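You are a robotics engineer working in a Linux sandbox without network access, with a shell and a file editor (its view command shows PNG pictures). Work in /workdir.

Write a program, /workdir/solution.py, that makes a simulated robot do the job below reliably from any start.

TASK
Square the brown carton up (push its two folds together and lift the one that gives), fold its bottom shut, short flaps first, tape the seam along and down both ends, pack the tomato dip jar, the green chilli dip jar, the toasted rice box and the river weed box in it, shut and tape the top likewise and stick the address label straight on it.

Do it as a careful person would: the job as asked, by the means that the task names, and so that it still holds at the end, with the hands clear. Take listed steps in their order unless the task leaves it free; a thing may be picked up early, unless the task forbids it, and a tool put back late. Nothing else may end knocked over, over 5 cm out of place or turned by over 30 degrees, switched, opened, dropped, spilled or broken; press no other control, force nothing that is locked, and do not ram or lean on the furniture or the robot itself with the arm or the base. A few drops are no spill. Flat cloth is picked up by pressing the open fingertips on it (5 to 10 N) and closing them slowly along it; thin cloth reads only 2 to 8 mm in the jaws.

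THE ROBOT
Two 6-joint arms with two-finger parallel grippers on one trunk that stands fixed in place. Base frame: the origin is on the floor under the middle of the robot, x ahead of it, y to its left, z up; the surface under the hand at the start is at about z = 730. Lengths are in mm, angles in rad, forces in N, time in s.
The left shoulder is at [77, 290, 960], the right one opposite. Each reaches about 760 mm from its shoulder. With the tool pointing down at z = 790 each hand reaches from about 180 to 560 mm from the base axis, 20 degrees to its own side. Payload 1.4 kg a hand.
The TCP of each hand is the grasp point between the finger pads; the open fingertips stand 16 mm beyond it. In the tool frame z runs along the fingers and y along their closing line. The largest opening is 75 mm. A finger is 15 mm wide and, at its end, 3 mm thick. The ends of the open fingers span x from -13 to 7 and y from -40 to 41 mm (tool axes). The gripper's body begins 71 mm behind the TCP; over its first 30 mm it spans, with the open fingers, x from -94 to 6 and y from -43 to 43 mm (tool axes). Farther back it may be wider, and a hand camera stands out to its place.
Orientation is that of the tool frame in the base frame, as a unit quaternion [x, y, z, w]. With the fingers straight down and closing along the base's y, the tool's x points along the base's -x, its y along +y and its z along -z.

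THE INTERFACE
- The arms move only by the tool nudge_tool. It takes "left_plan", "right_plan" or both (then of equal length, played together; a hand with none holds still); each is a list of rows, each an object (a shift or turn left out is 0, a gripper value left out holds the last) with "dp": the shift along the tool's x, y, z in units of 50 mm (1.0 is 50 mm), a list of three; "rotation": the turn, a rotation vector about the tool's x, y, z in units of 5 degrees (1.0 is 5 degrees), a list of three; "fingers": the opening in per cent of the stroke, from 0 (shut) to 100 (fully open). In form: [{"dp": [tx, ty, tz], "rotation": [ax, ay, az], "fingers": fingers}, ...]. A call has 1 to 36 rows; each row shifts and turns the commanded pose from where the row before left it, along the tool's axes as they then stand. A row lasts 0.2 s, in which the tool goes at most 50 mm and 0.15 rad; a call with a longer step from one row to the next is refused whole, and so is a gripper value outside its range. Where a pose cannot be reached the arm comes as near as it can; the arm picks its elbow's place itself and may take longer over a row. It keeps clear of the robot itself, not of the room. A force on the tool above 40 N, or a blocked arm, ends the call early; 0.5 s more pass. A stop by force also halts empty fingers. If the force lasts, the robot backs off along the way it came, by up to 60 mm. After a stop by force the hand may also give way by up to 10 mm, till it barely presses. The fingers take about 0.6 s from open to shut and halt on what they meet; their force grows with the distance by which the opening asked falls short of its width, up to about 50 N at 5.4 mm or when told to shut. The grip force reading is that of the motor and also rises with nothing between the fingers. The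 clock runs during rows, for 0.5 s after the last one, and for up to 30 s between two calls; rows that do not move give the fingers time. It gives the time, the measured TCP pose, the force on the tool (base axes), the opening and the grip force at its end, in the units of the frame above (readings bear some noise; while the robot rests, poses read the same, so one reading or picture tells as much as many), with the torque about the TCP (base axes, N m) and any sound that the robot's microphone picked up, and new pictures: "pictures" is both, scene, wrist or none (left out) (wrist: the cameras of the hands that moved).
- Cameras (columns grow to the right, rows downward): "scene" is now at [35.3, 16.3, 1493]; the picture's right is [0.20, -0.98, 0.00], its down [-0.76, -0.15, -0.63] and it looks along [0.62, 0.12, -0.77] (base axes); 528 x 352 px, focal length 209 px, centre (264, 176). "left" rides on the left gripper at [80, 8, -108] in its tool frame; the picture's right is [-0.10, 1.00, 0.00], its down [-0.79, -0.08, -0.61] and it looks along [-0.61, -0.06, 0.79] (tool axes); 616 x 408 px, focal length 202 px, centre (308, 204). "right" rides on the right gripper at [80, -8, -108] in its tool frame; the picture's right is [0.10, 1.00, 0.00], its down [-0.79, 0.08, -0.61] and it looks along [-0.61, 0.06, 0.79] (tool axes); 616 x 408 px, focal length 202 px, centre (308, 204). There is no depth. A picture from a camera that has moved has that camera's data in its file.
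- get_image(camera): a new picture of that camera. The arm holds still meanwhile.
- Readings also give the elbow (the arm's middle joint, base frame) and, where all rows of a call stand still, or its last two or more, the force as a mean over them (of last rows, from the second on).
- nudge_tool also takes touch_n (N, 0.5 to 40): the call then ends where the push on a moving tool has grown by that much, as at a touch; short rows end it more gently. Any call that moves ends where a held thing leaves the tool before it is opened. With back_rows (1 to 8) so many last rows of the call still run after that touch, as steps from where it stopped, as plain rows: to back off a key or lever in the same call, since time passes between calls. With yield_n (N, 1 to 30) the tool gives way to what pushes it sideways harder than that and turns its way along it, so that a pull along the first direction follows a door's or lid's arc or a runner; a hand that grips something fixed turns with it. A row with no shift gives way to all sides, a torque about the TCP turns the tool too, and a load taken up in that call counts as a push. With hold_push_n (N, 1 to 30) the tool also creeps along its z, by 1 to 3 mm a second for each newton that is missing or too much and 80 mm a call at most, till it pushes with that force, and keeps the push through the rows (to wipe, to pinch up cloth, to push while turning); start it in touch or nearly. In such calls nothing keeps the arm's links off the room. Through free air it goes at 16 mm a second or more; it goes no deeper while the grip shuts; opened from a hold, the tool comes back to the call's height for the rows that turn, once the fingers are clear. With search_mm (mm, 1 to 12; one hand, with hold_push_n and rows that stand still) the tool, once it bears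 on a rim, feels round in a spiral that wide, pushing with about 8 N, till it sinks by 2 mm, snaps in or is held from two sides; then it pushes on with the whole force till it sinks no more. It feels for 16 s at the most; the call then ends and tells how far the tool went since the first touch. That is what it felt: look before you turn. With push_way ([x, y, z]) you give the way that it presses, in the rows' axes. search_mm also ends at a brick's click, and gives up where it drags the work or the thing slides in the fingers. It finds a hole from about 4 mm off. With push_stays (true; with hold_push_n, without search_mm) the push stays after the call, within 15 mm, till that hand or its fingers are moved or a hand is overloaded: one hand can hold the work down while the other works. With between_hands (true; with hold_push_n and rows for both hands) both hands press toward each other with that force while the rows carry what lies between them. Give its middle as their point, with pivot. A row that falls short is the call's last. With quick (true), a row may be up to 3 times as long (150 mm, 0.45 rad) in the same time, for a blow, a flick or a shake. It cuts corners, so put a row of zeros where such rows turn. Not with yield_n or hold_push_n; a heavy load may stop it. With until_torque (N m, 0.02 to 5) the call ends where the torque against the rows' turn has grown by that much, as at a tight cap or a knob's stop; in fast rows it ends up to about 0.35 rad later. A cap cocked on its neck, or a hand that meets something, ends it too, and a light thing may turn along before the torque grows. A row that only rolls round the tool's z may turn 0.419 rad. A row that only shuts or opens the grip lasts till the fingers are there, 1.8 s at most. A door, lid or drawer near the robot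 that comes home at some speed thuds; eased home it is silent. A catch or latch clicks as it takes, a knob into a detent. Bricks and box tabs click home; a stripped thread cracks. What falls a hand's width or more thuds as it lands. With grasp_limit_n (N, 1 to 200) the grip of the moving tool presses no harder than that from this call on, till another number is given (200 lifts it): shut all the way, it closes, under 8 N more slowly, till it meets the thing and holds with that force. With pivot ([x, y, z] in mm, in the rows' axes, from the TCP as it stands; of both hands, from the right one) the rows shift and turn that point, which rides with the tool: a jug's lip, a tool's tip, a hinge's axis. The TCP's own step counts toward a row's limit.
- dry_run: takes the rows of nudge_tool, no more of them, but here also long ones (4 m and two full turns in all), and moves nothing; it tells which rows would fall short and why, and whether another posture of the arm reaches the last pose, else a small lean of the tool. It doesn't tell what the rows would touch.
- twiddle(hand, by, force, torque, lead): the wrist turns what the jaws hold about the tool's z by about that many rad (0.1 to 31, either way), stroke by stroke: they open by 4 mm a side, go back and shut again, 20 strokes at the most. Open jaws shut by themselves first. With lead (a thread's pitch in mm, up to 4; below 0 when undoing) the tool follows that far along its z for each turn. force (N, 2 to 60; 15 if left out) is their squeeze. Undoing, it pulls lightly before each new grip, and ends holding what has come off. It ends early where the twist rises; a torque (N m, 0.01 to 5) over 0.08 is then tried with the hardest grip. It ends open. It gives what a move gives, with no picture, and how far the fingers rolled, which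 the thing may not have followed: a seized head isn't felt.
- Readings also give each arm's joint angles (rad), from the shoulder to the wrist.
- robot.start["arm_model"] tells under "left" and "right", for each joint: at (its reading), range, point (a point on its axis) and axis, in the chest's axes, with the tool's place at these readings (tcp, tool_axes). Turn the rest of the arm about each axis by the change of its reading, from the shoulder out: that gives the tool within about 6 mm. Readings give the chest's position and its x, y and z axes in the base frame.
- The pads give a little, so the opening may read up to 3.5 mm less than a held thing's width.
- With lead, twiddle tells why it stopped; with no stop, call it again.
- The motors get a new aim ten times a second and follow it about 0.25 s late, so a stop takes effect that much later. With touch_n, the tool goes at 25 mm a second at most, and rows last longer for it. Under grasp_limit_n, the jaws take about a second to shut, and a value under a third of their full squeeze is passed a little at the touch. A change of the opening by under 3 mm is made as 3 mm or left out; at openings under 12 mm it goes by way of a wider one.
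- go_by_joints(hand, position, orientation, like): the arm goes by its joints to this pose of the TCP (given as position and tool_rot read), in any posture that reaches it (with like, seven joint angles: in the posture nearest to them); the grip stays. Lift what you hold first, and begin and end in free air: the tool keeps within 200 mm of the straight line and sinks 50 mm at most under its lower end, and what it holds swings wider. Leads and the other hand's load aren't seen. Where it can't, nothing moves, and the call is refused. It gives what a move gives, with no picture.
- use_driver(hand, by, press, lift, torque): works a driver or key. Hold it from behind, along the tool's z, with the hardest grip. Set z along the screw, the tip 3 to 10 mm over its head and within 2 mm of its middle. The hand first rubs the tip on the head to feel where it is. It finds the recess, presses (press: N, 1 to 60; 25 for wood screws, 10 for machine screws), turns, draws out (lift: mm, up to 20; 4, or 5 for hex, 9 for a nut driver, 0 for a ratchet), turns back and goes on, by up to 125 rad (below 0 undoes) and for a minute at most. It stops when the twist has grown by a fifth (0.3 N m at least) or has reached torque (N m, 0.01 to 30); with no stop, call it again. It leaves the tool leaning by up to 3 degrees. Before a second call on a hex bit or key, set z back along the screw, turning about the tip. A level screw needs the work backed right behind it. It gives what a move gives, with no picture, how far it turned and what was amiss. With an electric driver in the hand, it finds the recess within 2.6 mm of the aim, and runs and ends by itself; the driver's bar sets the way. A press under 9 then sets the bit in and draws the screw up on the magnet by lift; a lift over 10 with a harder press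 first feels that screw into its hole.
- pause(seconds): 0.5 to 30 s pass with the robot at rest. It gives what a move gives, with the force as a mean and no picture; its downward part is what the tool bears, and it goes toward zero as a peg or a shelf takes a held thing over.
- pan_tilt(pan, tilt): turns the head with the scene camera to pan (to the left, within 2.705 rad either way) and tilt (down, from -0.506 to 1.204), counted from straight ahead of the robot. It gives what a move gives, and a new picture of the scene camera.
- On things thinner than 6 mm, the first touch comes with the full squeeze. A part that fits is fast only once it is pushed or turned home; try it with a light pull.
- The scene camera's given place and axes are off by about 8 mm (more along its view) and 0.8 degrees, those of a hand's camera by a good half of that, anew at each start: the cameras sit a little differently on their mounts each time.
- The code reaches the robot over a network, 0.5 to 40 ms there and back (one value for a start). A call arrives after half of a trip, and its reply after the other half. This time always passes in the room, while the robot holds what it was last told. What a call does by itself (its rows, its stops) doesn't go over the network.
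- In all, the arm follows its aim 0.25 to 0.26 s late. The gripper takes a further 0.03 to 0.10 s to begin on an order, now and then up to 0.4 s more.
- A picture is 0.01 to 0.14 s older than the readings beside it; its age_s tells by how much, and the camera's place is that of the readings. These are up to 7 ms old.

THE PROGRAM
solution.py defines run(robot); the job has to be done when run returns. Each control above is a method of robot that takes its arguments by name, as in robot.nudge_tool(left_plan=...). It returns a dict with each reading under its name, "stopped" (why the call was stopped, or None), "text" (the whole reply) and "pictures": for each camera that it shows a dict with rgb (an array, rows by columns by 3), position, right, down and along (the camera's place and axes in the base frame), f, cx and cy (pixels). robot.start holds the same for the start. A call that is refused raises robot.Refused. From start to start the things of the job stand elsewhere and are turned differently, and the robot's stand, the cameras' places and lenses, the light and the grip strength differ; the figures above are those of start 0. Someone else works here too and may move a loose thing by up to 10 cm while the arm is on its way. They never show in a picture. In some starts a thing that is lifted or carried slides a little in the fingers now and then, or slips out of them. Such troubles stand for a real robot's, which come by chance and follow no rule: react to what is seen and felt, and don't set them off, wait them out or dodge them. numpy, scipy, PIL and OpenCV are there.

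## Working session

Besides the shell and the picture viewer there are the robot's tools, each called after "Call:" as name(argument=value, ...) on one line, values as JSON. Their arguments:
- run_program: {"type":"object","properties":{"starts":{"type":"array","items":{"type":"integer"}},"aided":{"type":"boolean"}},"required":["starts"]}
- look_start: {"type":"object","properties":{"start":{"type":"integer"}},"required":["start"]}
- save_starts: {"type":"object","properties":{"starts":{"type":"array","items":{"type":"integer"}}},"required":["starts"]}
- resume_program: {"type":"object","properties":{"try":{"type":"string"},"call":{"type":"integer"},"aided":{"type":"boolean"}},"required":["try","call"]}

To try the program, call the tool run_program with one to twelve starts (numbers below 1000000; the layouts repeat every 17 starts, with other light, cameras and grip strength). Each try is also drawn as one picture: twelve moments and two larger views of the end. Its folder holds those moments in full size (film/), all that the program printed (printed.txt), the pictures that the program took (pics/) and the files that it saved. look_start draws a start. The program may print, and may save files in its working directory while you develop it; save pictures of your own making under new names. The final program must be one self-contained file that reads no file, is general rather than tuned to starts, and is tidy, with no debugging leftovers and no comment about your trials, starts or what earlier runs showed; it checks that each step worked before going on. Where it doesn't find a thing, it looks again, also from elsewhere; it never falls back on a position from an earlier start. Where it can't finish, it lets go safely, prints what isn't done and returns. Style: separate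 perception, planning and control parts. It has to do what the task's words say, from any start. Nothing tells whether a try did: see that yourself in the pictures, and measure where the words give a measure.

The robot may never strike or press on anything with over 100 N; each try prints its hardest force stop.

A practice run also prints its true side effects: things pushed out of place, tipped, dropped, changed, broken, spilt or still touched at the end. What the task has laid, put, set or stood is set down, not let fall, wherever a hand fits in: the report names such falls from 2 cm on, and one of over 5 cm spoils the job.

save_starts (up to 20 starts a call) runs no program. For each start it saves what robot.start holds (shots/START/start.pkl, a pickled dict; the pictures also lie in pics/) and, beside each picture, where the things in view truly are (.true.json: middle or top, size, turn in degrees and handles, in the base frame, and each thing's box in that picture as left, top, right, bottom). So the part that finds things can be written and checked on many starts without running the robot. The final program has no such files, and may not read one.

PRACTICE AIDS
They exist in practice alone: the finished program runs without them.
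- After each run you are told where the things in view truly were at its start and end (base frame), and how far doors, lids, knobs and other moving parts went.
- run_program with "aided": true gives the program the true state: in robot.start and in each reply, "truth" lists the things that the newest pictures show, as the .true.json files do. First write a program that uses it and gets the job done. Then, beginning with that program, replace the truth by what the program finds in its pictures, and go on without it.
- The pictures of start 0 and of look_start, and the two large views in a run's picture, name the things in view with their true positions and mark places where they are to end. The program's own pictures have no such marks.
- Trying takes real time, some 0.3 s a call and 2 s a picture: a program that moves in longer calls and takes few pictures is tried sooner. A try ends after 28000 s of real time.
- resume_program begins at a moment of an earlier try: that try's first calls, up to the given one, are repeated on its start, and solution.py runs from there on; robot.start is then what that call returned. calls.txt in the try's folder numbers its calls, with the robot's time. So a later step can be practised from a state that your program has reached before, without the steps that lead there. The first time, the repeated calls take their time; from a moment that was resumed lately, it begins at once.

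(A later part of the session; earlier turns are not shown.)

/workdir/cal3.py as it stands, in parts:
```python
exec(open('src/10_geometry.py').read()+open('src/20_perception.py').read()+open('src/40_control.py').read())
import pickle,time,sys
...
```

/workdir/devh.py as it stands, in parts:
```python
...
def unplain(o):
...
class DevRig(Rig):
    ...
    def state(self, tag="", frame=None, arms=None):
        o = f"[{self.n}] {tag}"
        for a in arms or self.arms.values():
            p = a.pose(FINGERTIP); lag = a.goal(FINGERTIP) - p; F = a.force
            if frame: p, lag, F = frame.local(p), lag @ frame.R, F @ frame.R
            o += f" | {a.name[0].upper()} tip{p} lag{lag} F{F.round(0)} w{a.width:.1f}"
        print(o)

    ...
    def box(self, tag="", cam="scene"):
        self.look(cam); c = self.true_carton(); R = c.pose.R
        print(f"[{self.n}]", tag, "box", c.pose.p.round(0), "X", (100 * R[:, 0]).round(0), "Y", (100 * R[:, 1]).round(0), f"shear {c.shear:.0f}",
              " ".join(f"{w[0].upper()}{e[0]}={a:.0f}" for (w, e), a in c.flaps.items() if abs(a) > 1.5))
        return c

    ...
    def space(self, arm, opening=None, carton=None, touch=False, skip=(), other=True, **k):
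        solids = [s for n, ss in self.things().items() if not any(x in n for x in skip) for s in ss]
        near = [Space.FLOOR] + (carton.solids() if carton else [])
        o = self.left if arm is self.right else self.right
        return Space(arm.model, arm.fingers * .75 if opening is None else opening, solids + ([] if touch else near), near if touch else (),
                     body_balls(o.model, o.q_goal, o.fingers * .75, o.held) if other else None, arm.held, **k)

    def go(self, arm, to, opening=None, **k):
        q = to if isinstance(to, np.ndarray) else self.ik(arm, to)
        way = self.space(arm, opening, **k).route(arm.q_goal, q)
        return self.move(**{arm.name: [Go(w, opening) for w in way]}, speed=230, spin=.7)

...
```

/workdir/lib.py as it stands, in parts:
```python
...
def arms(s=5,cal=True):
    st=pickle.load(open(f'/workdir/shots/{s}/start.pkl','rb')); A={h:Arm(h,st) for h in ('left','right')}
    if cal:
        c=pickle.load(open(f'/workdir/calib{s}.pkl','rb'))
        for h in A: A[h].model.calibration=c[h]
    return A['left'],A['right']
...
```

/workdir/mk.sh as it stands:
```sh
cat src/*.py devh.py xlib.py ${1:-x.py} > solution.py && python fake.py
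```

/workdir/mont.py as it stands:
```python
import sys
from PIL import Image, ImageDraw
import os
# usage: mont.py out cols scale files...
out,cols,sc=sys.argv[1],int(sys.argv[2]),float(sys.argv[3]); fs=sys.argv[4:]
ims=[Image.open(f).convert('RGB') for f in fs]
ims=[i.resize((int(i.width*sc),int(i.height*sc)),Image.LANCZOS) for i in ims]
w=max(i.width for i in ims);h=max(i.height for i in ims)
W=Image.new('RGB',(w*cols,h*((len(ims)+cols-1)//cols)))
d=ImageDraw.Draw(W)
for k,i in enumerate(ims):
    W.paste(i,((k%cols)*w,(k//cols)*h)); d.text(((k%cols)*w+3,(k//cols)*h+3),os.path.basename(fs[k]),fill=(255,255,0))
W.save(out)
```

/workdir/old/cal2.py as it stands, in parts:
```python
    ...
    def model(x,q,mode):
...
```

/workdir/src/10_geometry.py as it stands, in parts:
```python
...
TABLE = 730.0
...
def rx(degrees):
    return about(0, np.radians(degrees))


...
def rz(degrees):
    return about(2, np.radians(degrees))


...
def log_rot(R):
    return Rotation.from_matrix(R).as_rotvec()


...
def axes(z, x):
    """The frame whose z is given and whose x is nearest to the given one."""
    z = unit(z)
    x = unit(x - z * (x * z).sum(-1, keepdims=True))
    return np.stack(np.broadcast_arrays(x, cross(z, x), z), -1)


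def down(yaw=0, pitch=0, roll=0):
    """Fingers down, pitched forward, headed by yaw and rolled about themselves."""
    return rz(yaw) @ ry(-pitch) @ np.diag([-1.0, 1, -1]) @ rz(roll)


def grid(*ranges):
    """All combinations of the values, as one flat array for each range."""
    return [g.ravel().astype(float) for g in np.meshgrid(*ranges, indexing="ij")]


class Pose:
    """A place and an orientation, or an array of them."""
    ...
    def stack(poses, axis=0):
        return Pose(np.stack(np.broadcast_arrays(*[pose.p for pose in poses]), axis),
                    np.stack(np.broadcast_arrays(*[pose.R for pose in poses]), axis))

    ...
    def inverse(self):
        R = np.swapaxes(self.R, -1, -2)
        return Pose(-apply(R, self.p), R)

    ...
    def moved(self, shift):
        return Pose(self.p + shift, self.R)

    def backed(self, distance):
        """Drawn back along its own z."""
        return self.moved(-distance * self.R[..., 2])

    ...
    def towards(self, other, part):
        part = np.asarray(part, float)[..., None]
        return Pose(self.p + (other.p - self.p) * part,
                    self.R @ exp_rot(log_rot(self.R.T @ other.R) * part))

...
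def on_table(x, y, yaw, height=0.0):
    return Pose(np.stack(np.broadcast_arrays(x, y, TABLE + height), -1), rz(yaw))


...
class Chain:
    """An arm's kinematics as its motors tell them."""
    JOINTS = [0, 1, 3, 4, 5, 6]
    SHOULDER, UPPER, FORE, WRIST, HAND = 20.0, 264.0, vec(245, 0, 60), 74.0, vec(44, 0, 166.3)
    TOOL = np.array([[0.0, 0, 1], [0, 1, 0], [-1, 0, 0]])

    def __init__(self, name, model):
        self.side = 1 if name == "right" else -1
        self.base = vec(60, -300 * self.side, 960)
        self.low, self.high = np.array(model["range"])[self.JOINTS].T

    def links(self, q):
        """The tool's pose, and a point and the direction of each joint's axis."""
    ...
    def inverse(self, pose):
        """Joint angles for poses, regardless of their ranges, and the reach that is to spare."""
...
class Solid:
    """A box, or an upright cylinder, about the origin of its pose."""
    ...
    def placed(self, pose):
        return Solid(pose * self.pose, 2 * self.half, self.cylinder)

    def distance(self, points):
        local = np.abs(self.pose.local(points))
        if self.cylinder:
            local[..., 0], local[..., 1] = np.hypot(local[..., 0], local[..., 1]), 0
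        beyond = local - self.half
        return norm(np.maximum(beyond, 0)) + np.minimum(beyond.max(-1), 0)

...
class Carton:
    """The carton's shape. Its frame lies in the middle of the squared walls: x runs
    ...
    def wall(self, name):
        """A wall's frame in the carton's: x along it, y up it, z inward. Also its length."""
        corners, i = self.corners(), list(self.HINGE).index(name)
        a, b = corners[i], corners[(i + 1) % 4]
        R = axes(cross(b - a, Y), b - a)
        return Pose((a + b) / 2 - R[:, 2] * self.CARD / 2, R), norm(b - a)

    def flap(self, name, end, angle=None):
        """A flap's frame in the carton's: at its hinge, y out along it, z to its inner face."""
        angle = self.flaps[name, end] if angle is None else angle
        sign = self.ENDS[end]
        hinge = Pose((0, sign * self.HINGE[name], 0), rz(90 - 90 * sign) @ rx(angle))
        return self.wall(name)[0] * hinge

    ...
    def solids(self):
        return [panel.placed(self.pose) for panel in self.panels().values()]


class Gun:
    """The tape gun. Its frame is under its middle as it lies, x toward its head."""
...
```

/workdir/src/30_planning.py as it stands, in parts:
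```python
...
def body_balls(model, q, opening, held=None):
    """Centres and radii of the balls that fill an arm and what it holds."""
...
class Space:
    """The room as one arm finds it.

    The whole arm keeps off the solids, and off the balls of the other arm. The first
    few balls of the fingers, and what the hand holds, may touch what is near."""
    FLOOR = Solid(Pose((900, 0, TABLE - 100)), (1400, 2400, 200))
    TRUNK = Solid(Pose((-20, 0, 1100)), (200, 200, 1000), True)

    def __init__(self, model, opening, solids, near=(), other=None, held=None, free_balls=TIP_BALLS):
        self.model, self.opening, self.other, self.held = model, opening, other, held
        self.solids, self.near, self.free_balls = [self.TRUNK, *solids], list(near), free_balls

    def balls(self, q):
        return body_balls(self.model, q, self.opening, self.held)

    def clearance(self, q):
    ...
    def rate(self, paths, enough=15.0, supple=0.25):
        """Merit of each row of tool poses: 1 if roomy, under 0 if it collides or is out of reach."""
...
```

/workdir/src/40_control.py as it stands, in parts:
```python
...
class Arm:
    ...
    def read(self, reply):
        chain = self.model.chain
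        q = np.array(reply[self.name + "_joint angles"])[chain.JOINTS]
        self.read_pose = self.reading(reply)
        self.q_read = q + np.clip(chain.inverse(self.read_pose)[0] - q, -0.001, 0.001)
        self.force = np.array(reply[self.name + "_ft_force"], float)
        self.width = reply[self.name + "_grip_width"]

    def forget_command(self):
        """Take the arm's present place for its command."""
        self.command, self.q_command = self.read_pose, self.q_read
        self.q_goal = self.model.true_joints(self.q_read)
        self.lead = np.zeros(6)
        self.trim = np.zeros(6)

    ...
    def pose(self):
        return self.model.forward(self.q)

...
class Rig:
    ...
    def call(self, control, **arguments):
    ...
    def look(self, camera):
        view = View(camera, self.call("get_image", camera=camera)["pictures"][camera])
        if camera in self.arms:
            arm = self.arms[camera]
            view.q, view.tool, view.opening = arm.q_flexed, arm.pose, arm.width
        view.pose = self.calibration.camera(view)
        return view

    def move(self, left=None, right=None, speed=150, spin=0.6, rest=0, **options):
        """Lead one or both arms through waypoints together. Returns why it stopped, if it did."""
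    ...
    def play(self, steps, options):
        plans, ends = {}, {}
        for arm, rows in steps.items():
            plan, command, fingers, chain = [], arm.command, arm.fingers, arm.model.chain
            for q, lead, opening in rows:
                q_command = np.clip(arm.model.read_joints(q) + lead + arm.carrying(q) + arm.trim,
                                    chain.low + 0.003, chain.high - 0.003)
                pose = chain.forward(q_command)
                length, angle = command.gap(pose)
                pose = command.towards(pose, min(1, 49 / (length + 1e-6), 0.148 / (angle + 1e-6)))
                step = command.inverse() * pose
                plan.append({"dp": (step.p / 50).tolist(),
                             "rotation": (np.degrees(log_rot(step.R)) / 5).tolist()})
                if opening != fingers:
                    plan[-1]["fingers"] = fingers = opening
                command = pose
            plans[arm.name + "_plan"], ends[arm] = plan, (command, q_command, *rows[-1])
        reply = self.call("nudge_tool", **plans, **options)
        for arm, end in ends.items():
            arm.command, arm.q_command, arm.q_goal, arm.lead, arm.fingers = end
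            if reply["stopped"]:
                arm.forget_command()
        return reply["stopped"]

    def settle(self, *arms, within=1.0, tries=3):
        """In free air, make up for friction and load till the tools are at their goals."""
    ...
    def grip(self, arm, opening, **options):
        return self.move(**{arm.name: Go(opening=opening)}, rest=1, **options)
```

```bash
cd /workdir; cat > /tmp/t2.py <<'E'
exec(open('lib.py').read())
L,R=arms(5,False)
gun=[s.placed(on_table(550,-437,0)) for s in Gun.SOLIDS]
def trial(arm,wall,start,goals):
    c=Carton(start); half=c.wall(wall)[1]/2
    u,a,f=grid(np.linspace(-half+22,half-22,5),range(-70,71,10),(0,180))
    G=c.flap(wall,'bottom')*Pose(np.stack([u,0*u+50,0*u],-1),rz(a)@axes(-Y,X)@rz(f))
    sp=Space(arm.model,30,[Space.FLOOR]+gun+c.solids()); P=c.pose*G
    m=sp.rate(Pose.stack([P.backed(50),P,P.moved(70*Z)],1)[:,:2],enough=8)
    m=np.minimum(m,Space(arm.model,30,[Space.FLOOR]+gun).rate(Pose.stack([P.backed(50),P,P.moved(70*Z)],1),enough=25))
    out=[]
    for g in goals:
        q,mm=arm.model.inverse(Pose.stack([(g*G).backed(50),g*G],1))
        out.append(max(-.9,np.minimum(m,mm.min(1)/.25).max()))
    return out
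heads=(-180,-135,-90,-60,-30,0,30)
goals=[Pose((470,-180,TABLE+123),rz(h)@rx(-90)) for h in heads]
print(heads)
for x,y,yaw in ((440,-110,-90),(500,-110,-90),(560,-110,-90),(500,-110,-65),(500,-110,-115),(500,-200,-90)):
    for arm in (L,R):
        print(x,y,yaw,arm.name[0],' | '.join(w+' '+' '.join(f'{v:4.1f}' for v in trial(arm,w,on_table(x,y,yaw,78.5),goals)) for w in ('left','back','right')))
E
python /tmp/t2.py
```

```text
(-180, -135, -90, -60, -30, 0, 30)
440 -110 -90 l left -0.9 -0.9 -0.9 -0.9 -0.3 -0.3 -0.3 | back -0.9 -0.9 -0.9 -0.3 -0.2 -0.2 -0.9 | right -0.9 -0.9 -0.9 -0.9 -0.9 -0.9 -0.3
440 -110 -90 r left -0.9 -0.9 -0.9 -0.9 -0.8 -0.6 -0.3 | back -0.9 -0.9 -0.9 -0.9 -0.1 -0.9 -0.9 | right -0.1 -0.9 -0.9 -0.9 -0.9 -0.9 -0.9
500 -110 -90 l left -0.9 -0.9 -0.9 -0.9 -0.9 -0.9 -0.9 | back -0.9 -0.9 -0.7 -0.3 -0.1 -0.1 -0.9 | right -0.9 -0.9 -0.9 -0.9 -0.9 -0.9 -0.1
500 -110 -90 r left -0.9 -0.9 -0.9 -0.9 -0.7 -0.3 -0.3 | back -0.9 -0.9 -0.7 -0.8 -0.0 -0.5 -0.5 | right -0.6 -0.7 -0.9 -0.9 -0.9 -0.9 -0.9
560 -110 -90 l left -0.9 -0.9 -0.9 -0.9 -0.9 -0.9 -0.9 | back -0.9 -0.9 -0.4 -0.0  0.0 -0.0 -0.9 | right -0.9 -0.9 -0.9 -0.9 -0.9 -0.9 -0.8
560 -110 -90 r left -0.9 -0.9 -0.9 -0.8 -0.3 -0.3 -0.3 | back -0.9 -0.8 -0.4 -0.8  0.0 -0.1 -0.1 | right -0.3 -0.4 -0.9 -0.9 -0.9 -0.9 -0.9
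500 -110 -65 l left -0.9 -0.9 -0.9 -0.9  0.7  0.8  0.8 | back -0.9 -0.9 -0.5  0.4  0.6  0.6 -0.9 | right -0.9 -0.9 -0.9 -0.9 -0.9 -0.9 -0.9
500 -110 -65 r left -0.9 -0.9 -0.9 -0.9 -0.9 -0.3 -0.0 | back -0.9 -0.5 -0.3 -0.1 -0.2 -0.9 -0.9 | right -0.2 -0.4 -0.9 -0.9 -0.9 -0.9 -0.9
500 -110 -115 l left -0.9 -0.9 -0.9 -0.9 -0.9 -0.9 -0.9 | back -0.9 -0.9 -0.1 -0.1 -0.1 -0.1 -0.9 | right -0.9 -0.9 -0.9 -0.9 -0.9 -0.9 -0.9
500 -110 -115 r left -0.9 -0.9 -0.9 -0.1 -0.1 -0.1  1.0 | back  0.0 -0.1 -0.8 -0.9 -0.3 -0.3 -0.1 | right  0.4 -0.6 -0.9 -0.9 -0.9 -0.9 -0.9
500 -200 -90 l left -0.9 -0.9 -0.9 -0.9 -0.4 -0.4 -0.4 | back -0.9 -0.9 -0.2  0.3  0.4  0.4 -0.9 | right -0.9 -0.9 -0.9 -0.9 -0.9 -0.9 -0.9
500 -200 -90 r left -0.9 -0.9 -0.9 -0.9 -0.6 -0.0 -0.0 | back -0.9 -0.9 -0.7 -0.9 -0.4 -0.9 -0.9 | right -0.1 -0.9 -0.9 -0.9 -0.9 -0.9 -0.9
```

```bash
cd /workdir
cat > x.py <<'E'
RESUME=('019_start5',52)
def main(b):
    L,R=b.left,b.right
    c=b.box()
    b.go(R,Pose((250,-480,950),down()),carton=c)
    u,a,d=grid(np.linspace(-50,50,11),range(-70,-29,5),(12,18,25))
    G=c.flap('left','bottom')*Pose(np.stack([u,75-d,0*u],-1),rz(a)@axes(-Y,X))
    goal=Pose((460,-190,TABLE+123),rz(8)@rx(-90))
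    P=c.pose*G
    m=b.space(L,26,carton=c).rate(Pose.stack([P.backed(60),P.backed(30),P],1),enough=8)
    m=np.minimum(m,b.space(L,26).rate(Pose.stack([c.pose.moved(70*Z).towards(goal.moved(40*Z),t)*G for t in np.linspace(0,1,7)]+[goal*G],1)))
    i=int(np.argmax(m+d/100-np.abs(u)/500)); print(u[i],a[i],d[i],m[i]); G=G[i]; P=P[i]
    b.go(L,P.backed(60),26,carton=c); b.settle(L); b.state('pre')
    b.move(left=P,speed=80); b.settle(L); b.look('left'); b.box('at')
    b.grip(L,0); b.state('grip'); b.box('gripped')
    b.move(left=c.pose.moved(70*Z)*G,speed=80); b.box('lifted')
    way=[c.pose.moved(70*Z).towards(goal.moved(40*Z),t)*G for t in np.linspace(0,1,7)[1:]]
    b.move(left=way[:3]); b.box('mid'); b.move(left=way[3:]); b.box('above'); b.state()
    b.move(left=goal*G,speed=50); b.settle(L); b.box('down'); b.state()
    b.grip(L,30); b.box('open'); b.move(left=(goal*G).backed(70),speed=80); b.box('off')
E
./mk.sh; python fake.py 5 v | head -3
```

```text
ok
calls 73
[53]  box [ 429. -107.  809.] X [ 13. -99.  -1.] Y [99. 13.  1.] shear 87 
0.0 -55.0 12.0 0.861416935853196
[56] pre | L tip[283.9 -23.9 844.2] lag[0.1 0.2 0.2] F[ 1. -1. -0.] w26.0 | R tip[ 250.8 -481.1  938.1] lag[-0.8  1.1 -4.1] F[-0.  1. -0.] w0.0
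```

Call:
resume_program(try="019_start5", call=52, aided=true)

```text
start 5: the program ran to its end; ended at 103 s after 29 calls; force stops 0; side effects: none; picture: runs/027_start5/film.png
truly, at the start (base frame, mm): brown carton middle [442.0, -131.0, 732.0], turned -83.0 degrees; tomato dip jar middle [474.0, 133.0, 763.0], turned -75.0 degrees; brown carton inside top [400.0, -136.0, 808.0], turned -83.0 degrees; green chilli dip jar middle [381.0, 132.0, 763.0], turned -157.0 degrees; toasted rice box middle [627.0, 25.0, 750.0], turned 73.0 degrees; river weed box middle [582.0, 121.0, 747.0], turned -123.0 degrees; address label middle [736.0, 132.0, 805.0], turned -97.0 degrees; brown carton left bottom flap middle [356.0, -112.0, 738.0], turned to 0.0 degrees (shut 90.0, open 0.0); brown carton front bottom flap middle [356.0, -142.0, 732.0], turned to 0.0 degrees (shut 90.0, open 0.0); brown carton left wall middle [438.0, -101.0, 738.0], turned to 2.0 degrees (shut 90.0, open 0.0); brown carton back bottom flap middle [376.0, -291.0, 741.0], turned to 0.0 degrees (shut 90.0, open 0.0); black die middle [516.0, 440.0, 742.0], turned -90.0 degrees; brass die middle [516.0, 360.0, 742.0], turned -90.0 degrees; brown carton back wall middle [461.0, -280.0, 741.0], turned to 178.0 degrees (shut 90.0, open 0.0); brown carton left top flap middle [520.0, -91.0, 738.0], turned to 0.0 degrees (shut 90.0, open 0.0); brown carton front top flap middle [528.0, -120.0, 732.0], turned to 0.0 degrees (shut 90.0, open 0.0)
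truly, at the end (base frame, mm): brown carton middle [434.0, -105.0, 732.0], turned -83.0 degrees; tomato dip jar middle [474.0, 133.0, 763.0], turned -75.0 degrees; green chilli dip jar middle [381.0, 132.0, 763.0], turned -157.0 degrees; toasted rice box middle [627.0, 25.0, 750.0], turned 73.0 degrees; river weed box middle [582.0, 121.0, 747.0], turned -123.0 degrees; address label middle [736.0, 132.0, 805.0], turned -97.0 degrees; brown carton back bottom flap middle [349.0, -122.0, 885.0], turned to 0.0 degrees (shut 90.0, open 0.0); brown carton back wall middle [434.0, -112.0, 885.0], turned to 92.8 degrees (shut 90.0, open 0.0); brown carton back top flap middle [520.0, -101.0, 885.0], turned to 0.0 degrees (shut 90.0, open 0.0); brown carton right bottom flap middle [366.0, -224.0, 808.0], turned to -0.0 degrees (shut 90.0, open 0.0); brown carton left bottom flap middle [339.0, -12.0, 809.0], turned to -0.0 degrees (shut 90.0, open 0.0); brown carton right wall middle [447.0, -214.0, 809.0], turned to 87.2 degrees (shut 90.0, open 0.0); brown carton left wall middle [421.0, -2.0, 809.0], turned to 87.2 degrees (shut 90.0, open 0.0); brown carton right top flap middle [529.0, -204.0, 808.0], turned to -0.0 degrees (shut 90.0, open 0.0); brown carton front bottom flap middle [348.0, -115.0, 732.0], turned to 0.0 degrees (shut 90.0, open 0.0); brown carton left top flap middle [503.0, 8.0, 809.0], turned to 1.1 degrees (shut 90.0, open 0.0)
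truly, parts that move: brown carton left bottom flap turns from 90 (shut) to 0 (open) degrees: 0 at the start, 0 to 0 on the way, -0 at the end; brown carton front bottom flap turns from 90 (shut) to 0 (open) degrees: 0 at the start, 0 to 0 on the way, 0 at the end; brown carton left wall turns from 90 (shut) to 0 (open) degrees: 2 at the start, 2 to 87.2 on the way, 87.2 at the end; brown carton back bottom flap turns from 90 (shut) to 0 (open) degrees: 0 at the start, 0 to 0 on the way, 0 at the end; brown carton back wall turns from 90 (shut) to 0 (open) degrees: 178 at the start, 92.8 to 178 on the way, 92.8 at the end; brown carton left top flap turns from 90 (shut) to 0 (open) degrees: 0 at the start, 0 to 1.1 on the way, 1.1 at the end; brown carton front top flap turns from 90 (shut) to 0 (open) degrees: 0 at the start, 0 to 0 on the way, 0 at the end; brown carton right wall turns from 90 (shut) to 0 (open) degrees: 87.2 at the start, 87.2 to 87.2 on the way, 87.2 at the end
429. -107.  809.] X [ 13. -99.  -0.] Y [99. 13. -0.] shear 87 
0.0 -55.0 12.0 0.8426796160943786
   >> left hand out of reach, approached as far as the arm can: row 25 (row 25: the arm would meet the robot's body; short by 9.0 mm and 0.07 rad)
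   >> left hand out of reach, approached as far as the arm can: row 1 (row 1: the arm would meet the robot's body; short by 6.0 mm and 0.07 rad)
   >> left hand out of reach, approached as far as the arm can: row 1 (row 1: the arm would meet the robot's body; short by 6.0 mm and 0.07 rad)
   >> left hand out of reach, approached as far as the arm can: row 1 (row 1: the arm would meet the robot's body; short by 9.0 mm and 0.087 rad)
[58] pre | L tip[274.2 -18.2 850.5] lag[ 9.8 -5.3 -5.7] F[ 0. -0.  1.] w26.0 | R tip[ 250.6 -478.5  937.2] lag[-0.6 -1.5 -3.2] F[-0. -1. -0.] w0.0
   >> left hand out of reach, approached as far as the arm can: row 1 (row 1: the arm would meet the robot's body; short by 14.0 mm and 0.0 rad)
   >> left hand out of reach, approached as far as the arm can: row 1 (row 1: the arm would meet the robot's body; short by 48.0 mm and 0.14 rad)
   >> left hand out of reach, approached as far as the arm can: row 1 (row 1: the arm would meet the robot's body; short by 50.0 mm and 0.122 rad)
   >> left hand out of reach, approached as far as the arm can: row 1 (row 1: the arm would meet the robot's body; short by 41.0 mm and 0.105 rad)
[64] at box [ 429. -107.  809.] X [ 13. -99.  -0.] Y [99. 13. -0.] shear 87 
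[65] grip | L tip[260.5 -30.3 867.1] lag[ 57.3  13.6 -71.3] F[-0.  1.  0.] w0.0 | R tip[ 250.5 -478.5  937.1] lag[-0.5 -1.5 -3.1] F[1. 0. 1.] w0.0
[66] gripped box [ 429. -107.  809.] X [ 13. -99.  -0.] Y [99. 13. -0.] shear 87 
[68] lifted box [ 429. -107.  809.] X [ 13. -99.  -0.] Y [99. 13. -0.] shear 87 
[70] mid box [ 429. -107.  809.] X [ 13. -99.  -0.] Y [99. 13. -0.] shear 87 
[72] above box [ 429. -107.  809.] X [ 13. -99.  -0.] Y [99. 13. -0.] shear 87 
[72]  | L tip[ 395.  -204.9 1028. ] lag[-35.9 -12.5 -36.7] F[ 2. -1. -0.] w0.0 | R tip[ 250.5 -478.4  937.1] lag[-0.5 -1.6 -3.1] F[ 1. -1.  0.] w0.0
[77] down box [ 429. -107.  809.] X [ 13. -99.  -0.] Y [99. 13. -0.] shear 87 
[77]  | L tip[ 345.1 -216.1 1002.4] lag[ 14.   -1.3 -51.1] F[ 1. -2.  0.] w0.0 | R tip[ 250.4 -478.4  937.1] lag[-0.4 -1.6 -3.1] F[ 0. -1.  0.] w0.0
[79] open box [ 429. -107.  809.] X [ 13. -99.  -0.] Y [99. 13. -0.] shear 87 
[81] off box [ 429. -107.  809.] X [ 13. -99.  -0.] Y [99. 13. -0.] shear 87 
calls 81
```

```bash
cd /workdir; ls runs/027_start5/film; python -c "
from PIL import Image
im=Image.open('runs/027_start5/film.png'); print(im.size)
import glob
f=sorted(glob.glob('runs/027_start5/film/*'))
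print([Image.open(x).size for x in f[:1]+f[-2:]])"
```

```text
00_75s.png
01_75s.png
02_75s.png
03_89s.png
04_89s.png
05_91s.png
06_92s.png
07_95s.png
08_97s.png
09_102s.png
10_103s.png
11_103s.png
(1280, 1000)
[(640, 400), (640, 400), (640, 400)]
```

```bash
cd /workdir; python mont.py pics/a.png 2 1 runs/027_start5/film/00_75s.png runs/027_start5/film/04_89s.png
```

```text
(no output)
```

View /workdir/pics/a.png

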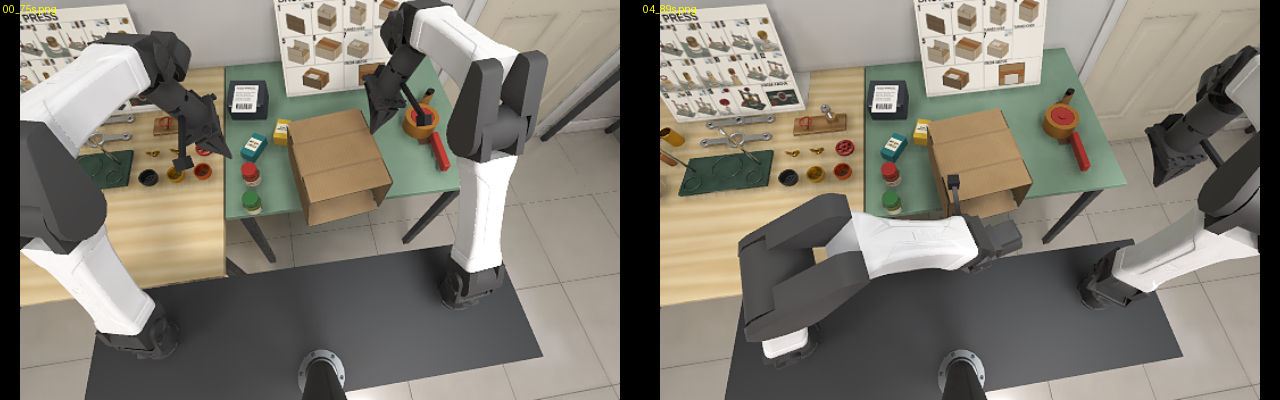

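```bash
cd /workdir; cat > x.py <<'E'
def main(b):
    L=b.left; rnd=np.random.default_rng(1); out=[]
    P0=L.read_pose
    while len(out)<260:
        P=Pose(rnd.uniform((60,-100,720),(330,420,1050)),down(rnd.uniform(-90,20),rnd.uniform(-10,70),rnd.uniform(-110,110)))
        way=P0.towards(P,np.linspace(0,1,21))
        q,m=L.model.inverse(way)
        if m.min()<.05 or np.abs(np.diff(q,axis=0)).max()>.4: continue
        s=P0.inverse()*P
        try: r=b.robot.dry_run(left_plan=[{"dp":(s.p/50).tolist(),"rotation":(np.degrees(log_rot(s.R))/5).tolist()}])
        except b.robot.Refused as e: print(e); continue
        out.append((P.p,P.R,r['text']))
    pickle.dump(out,open('dry.pkl','wb'))
    print(out[0][2]); print(list(r))
E
./mk.sh
```

```text
ok
calls 0
```

Call:
run_program(starts=[5], aided=true)

```text
start 5: the program ran to its end; ended at 4 s after 260 calls; force stops 0; side effects: none; picture: runs/028_start5/film.png
truly, at the start (base frame, mm): brown carton middle [442.0, -131.0, 732.0], turned -83.0 degrees; tomato dip jar middle [474.0, 133.0, 763.0], turned -75.0 degrees; brown carton inside top [400.0, -136.0, 808.0], turned -83.0 degrees; green chilli dip jar middle [381.0, 132.0, 763.0], turned -157.0 degrees; toasted rice box middle [627.0, 25.0, 750.0], turned 73.0 degrees; river weed box middle [582.0, 121.0, 747.0], turned -123.0 degrees; address label middle [736.0, 132.0, 805.0], turned -97.0 degrees; brown carton left bottom flap middle [356.0, -112.0, 738.0], turned to 0.0 degrees (shut 90.0, open 0.0); brown carton front bottom flap middle [356.0, -142.0, 732.0], turned to 0.0 degrees (shut 90.0, open 0.0); brown carton left wall middle [438.0, -101.0, 738.0], turned to 2.0 degrees (shut 90.0, open 0.0); brown carton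 back bottom flap middle [376.0, -291.0, 741.0], turned to 0.0 degrees (shut 90.0, open 0.0); black die middle [516.0, 440.0, 742.0], turned -90.0 degrees; brass die middle [516.0, 360.0, 742.0], turned -90.0 degrees; brown carton back wall middle [461.0, -280.0, 741.0], turned to 178.0 degrees (shut 90.0, open 0.0); brown carton left top flap middle [520.0, -91.0, 738.0], turned to 0.0 degrees (shut 90.0, open 0.0); brown carton front top flap middle [528.0, -120.0, 732.0], turned to 0.0 degrees (shut 90.0, open 0.0)
truly, at the end (base frame, mm): brown carton middle [442.0, -131.0, 732.0], turned -83.0 degrees; tomato dip jar middle [474.0, 133.0, 763.0], turned -75.0 degrees; brown carton inside top [400.0, -136.0, 808.0], turned -83.0 degrees; green chilli dip jar middle [381.0, 132.0, 763.0], turned -157.0 degrees; toasted rice box middle [627.0, 25.0, 750.0], turned 73.0 degrees; river weed box middle [582.0, 121.0, 747.0], turned -123.0 degrees; address label middle [736.0, 132.0, 805.0], turned -97.0 degrees; brown carton left bottom flap middle [356.0, -112.0, 738.0], turned to 0.0 degrees (shut 90.0, open 0.0); brown carton front bottom flap middle [356.0, -142.0, 732.0], turned to 0.0 degrees (shut 90.0, open 0.0); brown carton left wall middle [438.0, -101.0, 738.0], turned to 2.0 degrees (shut 90.0, open 0.0); brown carton back bottom flap middle [376.0, -291.0, 741.0], turned to 0.0 degrees (shut 90.0, open 0.0); black die middle [516.0, 440.0, 742.0], turned -90.0 degrees; brass die middle [516.0, 360.0, 742.0], turned -90.0 degrees; brown carton back wall middle [461.0, -280.0, 741.0], turned to 178.0 degrees (shut 90.0, open 0.0); brown carton left top flap middle [520.0, -91.0, 738.0], turned to 0.0 degrees (shut 90.0, open 0.0); brown carton front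 top flap middle [528.0, -120.0, 732.0], turned to 0.0 degrees (shut 90.0, open 0.0)
truly, parts that move: brown carton left bottom flap turns from 90 (shut) to 0 (open) degrees: 0 at the start, 0 to 0 on the way, 0 at the end; brown carton front bottom flap turns from 90 (shut) to 0 (open) degrees: 0 at the start, 0 to 0 on the way, 0 at the end; brown carton left wall turns from 90 (shut) to 0 (open) degrees: 2 at the start, 2 to 2 on the way, 2 at the end; brown carton back bottom flap turns from 90 (shut) to 0 (open) degrees: 0 at the start, 0 to 0 on the way, 0 at the end; brown carton back wall turns from 90 (shut) to 0 (open) degrees: 178 at the start, 178 to 178 on the way, 178 at the end; brown carton left top flap turns from 90 (shut) to 0 (open) degrees: 0 at the start, 0 to 0 on the way, 0 at the end; brown carton front top flap turns from 90 (shut) to 0 (open) degrees: 0 at the start, 0 to 0 on the way, 0 at the end
left hand would fall short: row 1 (row 1: the arm would meet the robot's body; short by 33.0 mm and 0.087 rad; no clear posture reaches the last pose from here; it does with the tool turned by [-0.14, 0.227, -0.017] rad about the base axes)
['stopped', 'text', 'left hand would fall short', 'truth', 'pictures']
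calls 0
```

```bash
cd /workdir; cat > /tmp/t3.py <<'E'
exec(open('lib.py').read())
L,R=arms(5,False); P0=L.read_pose
D=pickle.load(open('runs/028_start5/dry.pkl','rb'))
import collections,re
print(collections.Counter(re.sub(r'[-\d.]+','',t)[:80] for _,_,t in D))
y=np.array(['body' in t for _,_,t in D])
B=[body_balls(L.model,L.model.chain.inverse(P0.towards(Pose(p,Rm),np.linspace(0,1,15)))[0],75) for p,Rm,_ in D]
C=np.array([b[0] for b in B]); r=B[0][1]
res=[]
for fx in range(110,230,10):
  for tz in range(880,950,10):
    s=Solid(Pose((fx-200,0,tz-30)),(400,1000,60))
    d=(s.distance(C)-r).min((1,2))
    res.append((((d<0)!=y).sum(),fx,tz,round(d[y].max()),round(d[~y].min())))
print(sorted(res)[:8], y.sum())
fx,tz=sorted(res)[0][1:3]
s=Solid(Pose((fx-200,0,tz-30)),(400,1000,60)); dd=(s.distance(C)-r).min(1); d=dd.min(1)
for i in np.nonzero((d<0)!=y)[0]: print(y[i],round(d[i]),dd[i].argmin(),D[i][0],C[i,-1,dd[i].argmin()],D[i][2][40:130])
E
python /tmp/t3.py
```

```text
Counter({'every row is in reach': 136, "left hand would fall short: row  (row : the arm would meet the robot's body; sho": 118, 'left hand would fall short: row  (row : the arm would meet the other arm; short ': 6})
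[(np.int64(28), 150, 890, 75, -38), (np.int64(28), 150, 900, 65, -40), (np.int64(29), 160, 890, 72, -43), (np.int64(30), 150, 910, 55, -50), (np.int64(31), 140, 890, 77, -30), (np.int64(31), 140, 910, 58, -50), (np.int64(32), 140, 900, 67, -40), (np.int64(32), 140, 920, 49, -49)] 118
False -38 48 [248.4 -33.1 844.2] [136.3  54.  870.7] 
True 35 2 [ 69.2  -2.9 942.6] [ 33.1  12.9 927.8] : the arm would meet the robot's body; short by 17.0 mm and 0.07 rad; no clear posture rea
False -30 48 [227.5  30.  851.8] [ 86.8  22.9 883.7] 
False -7 1 [115.1  83.7 899.3] [138.8  52.8 886.2] 
True 16 18 [187.6 316.  932.2] [158.7 353.7 913.7] : the arm would meet the robot's body; short by 52.0 mm and 0.401 rad; no clear posture re
True 49 3 [160.   70.  956.6] [131.   44.7 942. ] : the arm would meet the robot's body; short by 173.0 mm and 0.576 rad; another posture of
True 69 1 [150.1  65.7 981.8] [175.2  87.8 957.8] : the arm would meet the robot's body; short by 163.0 mm and 0.401 rad; another posture of
False -22 3 [ 71.3 -43.8 891.2] [ 38.6 -28.5 871.3] 
False -8 48 [290.8 348.3 842.3] [166.9 288.9 886.8] 
True 10 48 [250.3 183.5 873. ] [115.9 197.3 924.1] : the arm would meet the robot's body; short by 111.0 mm and 0.332 rad; another posture of
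True 18 30 [291.3  64.  788.6] [184.1  53.4 840.5] : the arm would meet the robot's body; short by 39.0 mm and 0.209 rad; no clear posture re
False -5 1 [ 72.5  20.5 904. ] [ 71.7  58.4 888. ] 
True 38 3 [ 89.1 -15.5 949.7] [ 87.8 -52.1 930.9] : the arm would meet the robot's body; short by 35.0 mm and 0.052 rad; no clear posture re
True 12 48 [194.6 203.3 896.3] [106.5 313.8 926.1] : the arm would meet the robot's body; short by 46.0 mm and 0.192 rad; no clear posture re
True 1 41 [246.  381.7 881.6] [163.5 410.4 899.9] : the arm would meet the robot's body; short by 19.0 mm and 0.279 rad; no clear posture re
False -16 48 [254.9  54.4 875.5] [121.9   3.1 898.5] 
True 8 48 [214.5 136.8 723. ] [193.5  53.4 839. ] : the arm would meet the robot's body; short by 59.0 mm and 0.192 rad; another posture of 
False -18 48 [269.4  62.  843.4] [156.4 138.7 890.3] 
True 10 3 [140.3 329.1 911.4] [115.1 297.8 902.5] : the arm would meet the robot's body; short by 47.0 mm and 0.244 rad; no clear posture re
False -34 48 [210.6 207.  773.8] [137.8 272.  880.2] 
True 5 1 [109.2 -74.7 926.9] [115.8 -46.3 897.9] : the arm would meet the robot's body; short by 29.0 mm and 0.035 rad; no clear posture re
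False -29 48 [246.4 -34.6 888.9] [107.9 -75.1 884.9] 
False -6 48 [288.8 291.6 910.5] [144.5 296.2 908.4] 
True 68 1 [134.7 239.5 983.1] [138.  275.5 963.3] : the arm would meet the robot's body; short by 62.0 mm and 0.122 rad; another posture of 
False -8 48 [196.4 367.  889.9] [ 64.6 423.7 906.2] 
True 75 1 [  78.6  -76.1 1025.1] [ 89.1 -58.6 989.3] : the arm would meet the robot's body; short by 79.0 mm and 0.14 rad; no clear posture rea
False -1 48 [219.7 108.  731.1] [175.  162.9 857. ] 
True 69 1 [191.2 365.9 982.2] [185.9 393.5 952.2] : the arm would meet the robot's body; short by 24.0 mm and 0.227 rad; no clear posture re
```

```bash
cd /workdir; cat >> /tmp/t3.py <<'E'
print('----')
keep=np.r_[0:45,49:58]; C=C[:,:,keep]; r=r[keep]
res=[]
for fx in range(130,230,10):
  for tz in range(880,950,10):
   for pr in (40,80,120,160):
    ss=[Solid(Pose((fx-200,0,tz-30)),(400,1000,60)),Solid(Pose((0,0,1200)),(pr,pr,600),True)]
    d=np.min([(s.distance(C[:,::2])-r).min((1,2)) for s in ss],0)
    res.append((int(((d<0)!=y).sum()),fx,tz,pr,round(d[y].max()),round(d[~y].min())))
print(sorted(res)[:8], y.sum())
fx,tz,pr=sorted(res)[0][1:4]
ss=[Solid(Pose((fx-200,0,tz-30)),(400,1000,60)),Solid(Pose((0,0,1200)),(pr,pr,600),True)]
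dd=np.min([(s.distance(C)-r).min(1) for s in ss],0); d=dd.min(1)
for i in np.nonzero((d<0)!=y)[0]: print(y[i],round(d[i]),keep[dd[i].argmin()],D[i][0],C[i,-1,dd[i].argmin()],np.round(L.model.inverse(Pose(*D[i][:2]))[0],1))
sn=unplain(pickle.load(open('runs/027_start5/snaps.pkl','rb'))[56])
ce,ra=body_balls(L.model,sn['left']['q_command'],26); ce=ce[keep]
for s in ss: k=(s.distance(ce)-r).argmin(); print((s.distance(ce)-r).min(),keep[k],ce[k])
print(sn['left']['q_command'].round(2).tolist())
E
python /tmp/t3.py | sed -n '/----/,$p'
```

```text
----
[(28, 170, 880, 40, 75, -27), (29, 170, 880, 80, 75, -47), (30, 170, 890, 40, 65, -27), (30, 180, 880, 40, 73, -27), (31, 150, 900, 40, 63, -32), (31, 160, 880, 40, 76, -27), (31, 160, 890, 40, 66, -27), (31, 170, 890, 80, 65, -47)] 118
False -15 49 [114.9  36.4 967.6] [  23.8   30.6 1134.5] [ 1.7 -0.3  2.3  0.8  1.9 -1.2]
True 34 25 [246.2 160.2 745.4] [212.7 204.1 794.3] [0.4 0.3 2.6 0.1 1.5 1.2]
True 4 3 [134.8 186.2 903.9] [108.2 159.9 886.7] [ 1.2 -0.8  2.6  0.9  1.8  0.2]
True 18 6 [187.6 316.  932.2] [180.8 335.2 898.6] [-1.3 -0.4  2.6  1.3  0.6 -0.9]
True 59 3 [160.   70.  956.6] [131.   44.7 942. ] [ 1.3 -0.6  2.5  0.5  1.8  0.1]
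True 2 1 [ 97.3 120.6 896.5] [128.  145.4 884.9] [ 1.7 -0.7  2.7  0.7  2.1  0.8]
False -1 50 [153.9 -57.  934.4] [  58.9   21.2 1136.3] [ 1.6  0.1  2.1  0.5  2.  -0.9]
True 73 1 [150.1  65.7 981.8] [175.2  87.8 957.8] [ 1.2 -0.7  2.5  0.6  1.8  0.7]
False -15 51 [ 71.3 -43.8 891.2] [  39.3   11.5 1147.9] [ 1.6  0.3  1.8  0.8  1.7 -0.4]
True 39 43 [272.4 -71.5 794.6] [217.7 -74.2 930.7] [1.2 0.6 1.8 0.4 2.2 1.1]
True 36 25 [250.3 183.5 873. ] [219.7 249.3 886.2] [ 0.2 -0.6  2.9  0.2  1.2  0.7]
True 10 44 [273.9 -88.8 732.9] [208.6 -66.4 894.3] [ 1.2  0.8  1.9 -0.1  1.9  0.1]
True 27 18 [194.6 203.3 896.3] [205.6 246.  870.7] [-0.3  0.1  2.5  1.   0.5 -0.8]
False -27 50 [ 100.9  -85.2 1005.9] [  30.4  -20.7 1225. ] [ 1.7  0.2  1.6  0.9  1.9 -0.5]
True 16 3 [186.9 -54.2 903.8] [161.8 -86.5 899.1] [ 1.3 -0.1  2.5 -0.3  1.9  0.3]
False -2 42 [266.7 -94.1 787.5] [ 198.2 -109.   888.7] [ 1.3  0.7  1.8  0.2  2.  -0.5]
True 2 0 [ 82.7 139.1 903.3] [120.2 132.4 885.3] [ 1.4 -0.1  2.3  1.1  1.5 -0.2]
True 43 39 [255.1 257.6 722.4] [225.2 222.8 798.9] [ 0.4  0.4  2.7 -0.1  1.7 -0.2]
True 41 3 [150.8  -2.7 940.7] [118.2 -21.2 923.7] [ 1.4 -0.5  2.8 -0.3  1.7 -0.2]
True 13 1 [140.3 329.1 911.4] [171.5 351.3 896.2] [-1.  -0.7  2.6  1.5  1.  -1.8]
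True 31 18 [224.6 376.5 910.4] [192.5 416.  913.4] [-1.1 -0.9  2.8  0.6  0.8 -0.4]
True 15 1 [109.2 -74.7 926.9] [115.8 -46.3 897.9] [1.4 0.  2.1 0.5 1.8 1.3]
True 75 1 [134.7 239.5 983.1] [138.  275.5 963.3] [ 0.6 -1.   2.3  1.3  1.7  0.6]
False -2 15 [212.   36.3 884.9] [171.7  29.9 884.1] [ 1.1 -0.2  2.5  0.1  1.7 -0.2]
True 28 21 [213.  317.1 893.3] [196.4 270.5 905.7] [ 0.3 -1.4  2.9  0.8  1.9  0.1]
True 3 1 [108.2 413.  911.5] [ 78.8 426.6 886.1] [-1.5 -0.4  2.4  1.1  1.2 -0.4]
True 68 55 [191.2 365.9 982.2] [  26.9  143.4 1153. ] [-1.4 -0.8  2.4  1.3  0.7 -0.6]
-21.03592529547541 30 [165.  -10.9 872.3]
74.86983596769849 52 [ 125.1   38.4 1095.1]
[1.33, 0.52, 1.96, 0.58, 2.24, -1.72]
```

```bash
cd /workdir; python - <<'E'
s=open('src/30_planning.py').read()
s=s.replace("""    TRUNK = Solid(Pose((-20, 0, 1100)), (200, 200, 1000), True)
""","""    BODY = [Solid(Pose((-20, 0, 868)), (390, 1000, 56)), Solid(Pose((0, 0, 1200)), (80, 80, 620), True)]
""").replace("[self.TRUNK, *solids]","[*self.BODY, *solids]")
open('src/30_planning.py','w').write(s)
s=open('src/10_geometry.py').read()
s=s.replace("""        self.low, self.high = np.array(model["range"])[self.JOINTS].T
""","""        self.low, self.high = np.array(model["range"])[self.JOINTS].T
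        self.high[2] = min(self.high[2], self.FOLDED_ELBOW)
""").replace("""    TOOL = np.array([[0.0, 0, 1]""","""    FOLDED_ELBOW = 2.55
    TOOL = np.array([[0.0, 0, 1]""")
open('src/10_geometry.py','w').write(s)
s=open('src/40_control.py').read()
s=s.replace("""        for arm, end in ends.items():
            arm.command, arm.q_command, arm.q_goal, arm.lead, arm.fingers = end
            if reply["stopped"]:
                arm.forget_command()
        return reply["stopped"]""","""        stopped = reply["stopped"] or ("out of reach" if "out of reach" in reply["text"] else None)
        for arm, end in ends.items():
            arm.command, arm.q_command, arm.q_goal, arm.lead, arm.fingers = end
            if stopped:
                arm.forget_command()
        return stopped""")
open('src/40_control.py','w').write(s)
E
grep -n "out of reach" -r runs/027_start5/calls.txt | head -3; head -c 600 runs/027_start5/calls.txt
cat > /tmp/t2.py <<'E'
exec(open('lib.py').read())
L,R=arms(5,False)
gun=[s.placed(on_table(550,-437,0)) for s in Gun.SOLIDS]
def trial(arm,wall,start,goals):
    c=Carton(start); half=c.wall(wall)[1]/2
    u,a,f,d=grid(np.linspace(-half+22,half-22,5),range(-70,71,10),(0,180),(14,25))
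    G=c.flap(wall,'bottom')*Pose(np.stack([u,75-d,0*u],-1),rz(a)@axes(-Y,X)@rz(f))
    sp=Space(arm.model,26,[Space.FLOOR]+gun+c.solids()); P=c.pose*G
    m=sp.rate(Pose.stack([P.backed(50),P],1),enough=8)
    k=m>0; G=G[k];P=P[k];m=m[k]
    if not k.any(): return [0]*len(goals)
    m=np.minimum(m,Space(arm.model,30,[Space.FLOOR]+gun).rate(Pose.stack([P.backed(50),P,P.moved(70*Z)],1),enough=25))
    out=[]
    for g in goals:
        q,mm=arm.model.inverse(Pose.stack([(g*G).backed(50),g*G],1))
        out.append(max(0,np.minimum(m,mm.min(1)/.25).max()))
    return out
heads=(-210,-180,-150,-120,-90,-60,-30,0,30,60)
goals=[Pose((470,-180,TABLE+123),rz(h)@rx(-90)) for h in heads]
print(heads)
for x,y,yaw in [(x,-140,yaw) for x in (440,520) for yaw in (-45,-60,-75,-90,-105,-120,-135)]:
    print(x,y,yaw,'  ||  '.join(' | '.join(arm.name[0].upper()+w[0]+' '+''.join('.123456789#'[int(v*10)] for v in trial(arm,w,on_table(x,y,yaw,78.5),goals)) for w in ('left','back','right')) for arm in (L,R)))
E
python /tmp/t2.py
```

```text
1 4.4 s nudge_tool
2 7.5 s nudge_tool
3 8.9 s nudge_tool
4 9.7 s nudge_tool
5 10.4 s nudge_tool
6 11.1 s nudge_tool
7 12.2 s nudge_tool
8 13.4 s nudge_tool
9 14.1 s nudge_tool
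10 14.8 s nudge_tool
11 15.5 s nudge_tool
12 16.7 s nudge_tool
13 16.7 s get_image
14 16.7 s get_image
15 17.7 s nudge_tool
16 17.7 s get_image
17 18.6 s nudge_tool
18 18.7 s get_image
19 19.8 s nudge_tool
20 19.8 s get_image
21 20.8 s nudge_tool
22 20.8 s get_image
23 22.3 s nudge_tool
24 22.4 s get_image
25 23.9 s nudge_tool
26 23.9 s get_image
27 25.2 s nudge_tool
28 25.3 s get_image
29 26.6 s nudge_tool
30 26.6 s get(-210, -180, -150, -120, -90, -60, -30, 0, 30, 60)
440 -140 -45 Ll .......... | Lb .......... | Lr ..........  ||  Rl .......... | Rb .......... | Rr ..........
440 -140 -60 Ll .......... | Lb .......... | Lr ..........  ||  Rl .......... | Rb .......... | Rr ..........
440 -140 -75 Ll .......... | Lb .......... | Lr ..........  ||  Rl .......... | Rb .......... | Rr ..........
440 -140 -90 Ll .......... | Lb .......... | Lr ..........  ||  Rl .......... | Rb .......... | Rr ..........
440 -140 -105 Ll .......... | Lb .......... | Lr ..........  ||  Rl 8.......68 | Rb .......... | Rr ..........
440 -140 -120 Ll .......... | Lb .......... | Lr ..........  ||  Rl 9.......99 | Rb .......... | Rr ..........
440 -140 -135 Ll .......... | Lb .....111.. | Lr ..........  ||  Rl 9.......99 | Rb .......... | Rr ..........
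520 -140 -45 Ll .......... | Lb .......... | Lr ..........  ||  Rl .......... | Rb .......... | Rr ..........
520 -140 -60 Ll ......6886 | Lb .......... | Lr ..........  ||  Rl .......... | Rb .......... | Rr ..........
520 -140 -75 Ll ......6996 | Lb .......... | Lr ..........  ||  Rl .......... | Rb .......... | Rr ..........
520 -140 -90 Ll .......... | Lb .......... | Lr ..........  ||  Rl ........1. | Rb .......... | Rr ..........
520 -140 -105 Ll .......... | Lb .......... | Lr ..........  ||  Rl ........1. | Rb ......1... | Rr ..........
520 -140 -120 Ll .......... | Lb ....3444.. | Lr ..........  ||  Rl 9.......99 | Rb 42........ | Rr 54.......5
520 -140 -135 Ll .......... | Lb .....666.. | Lr ..........  ||  Rl .......... | Rb 7777...... | Rr 991......9
```

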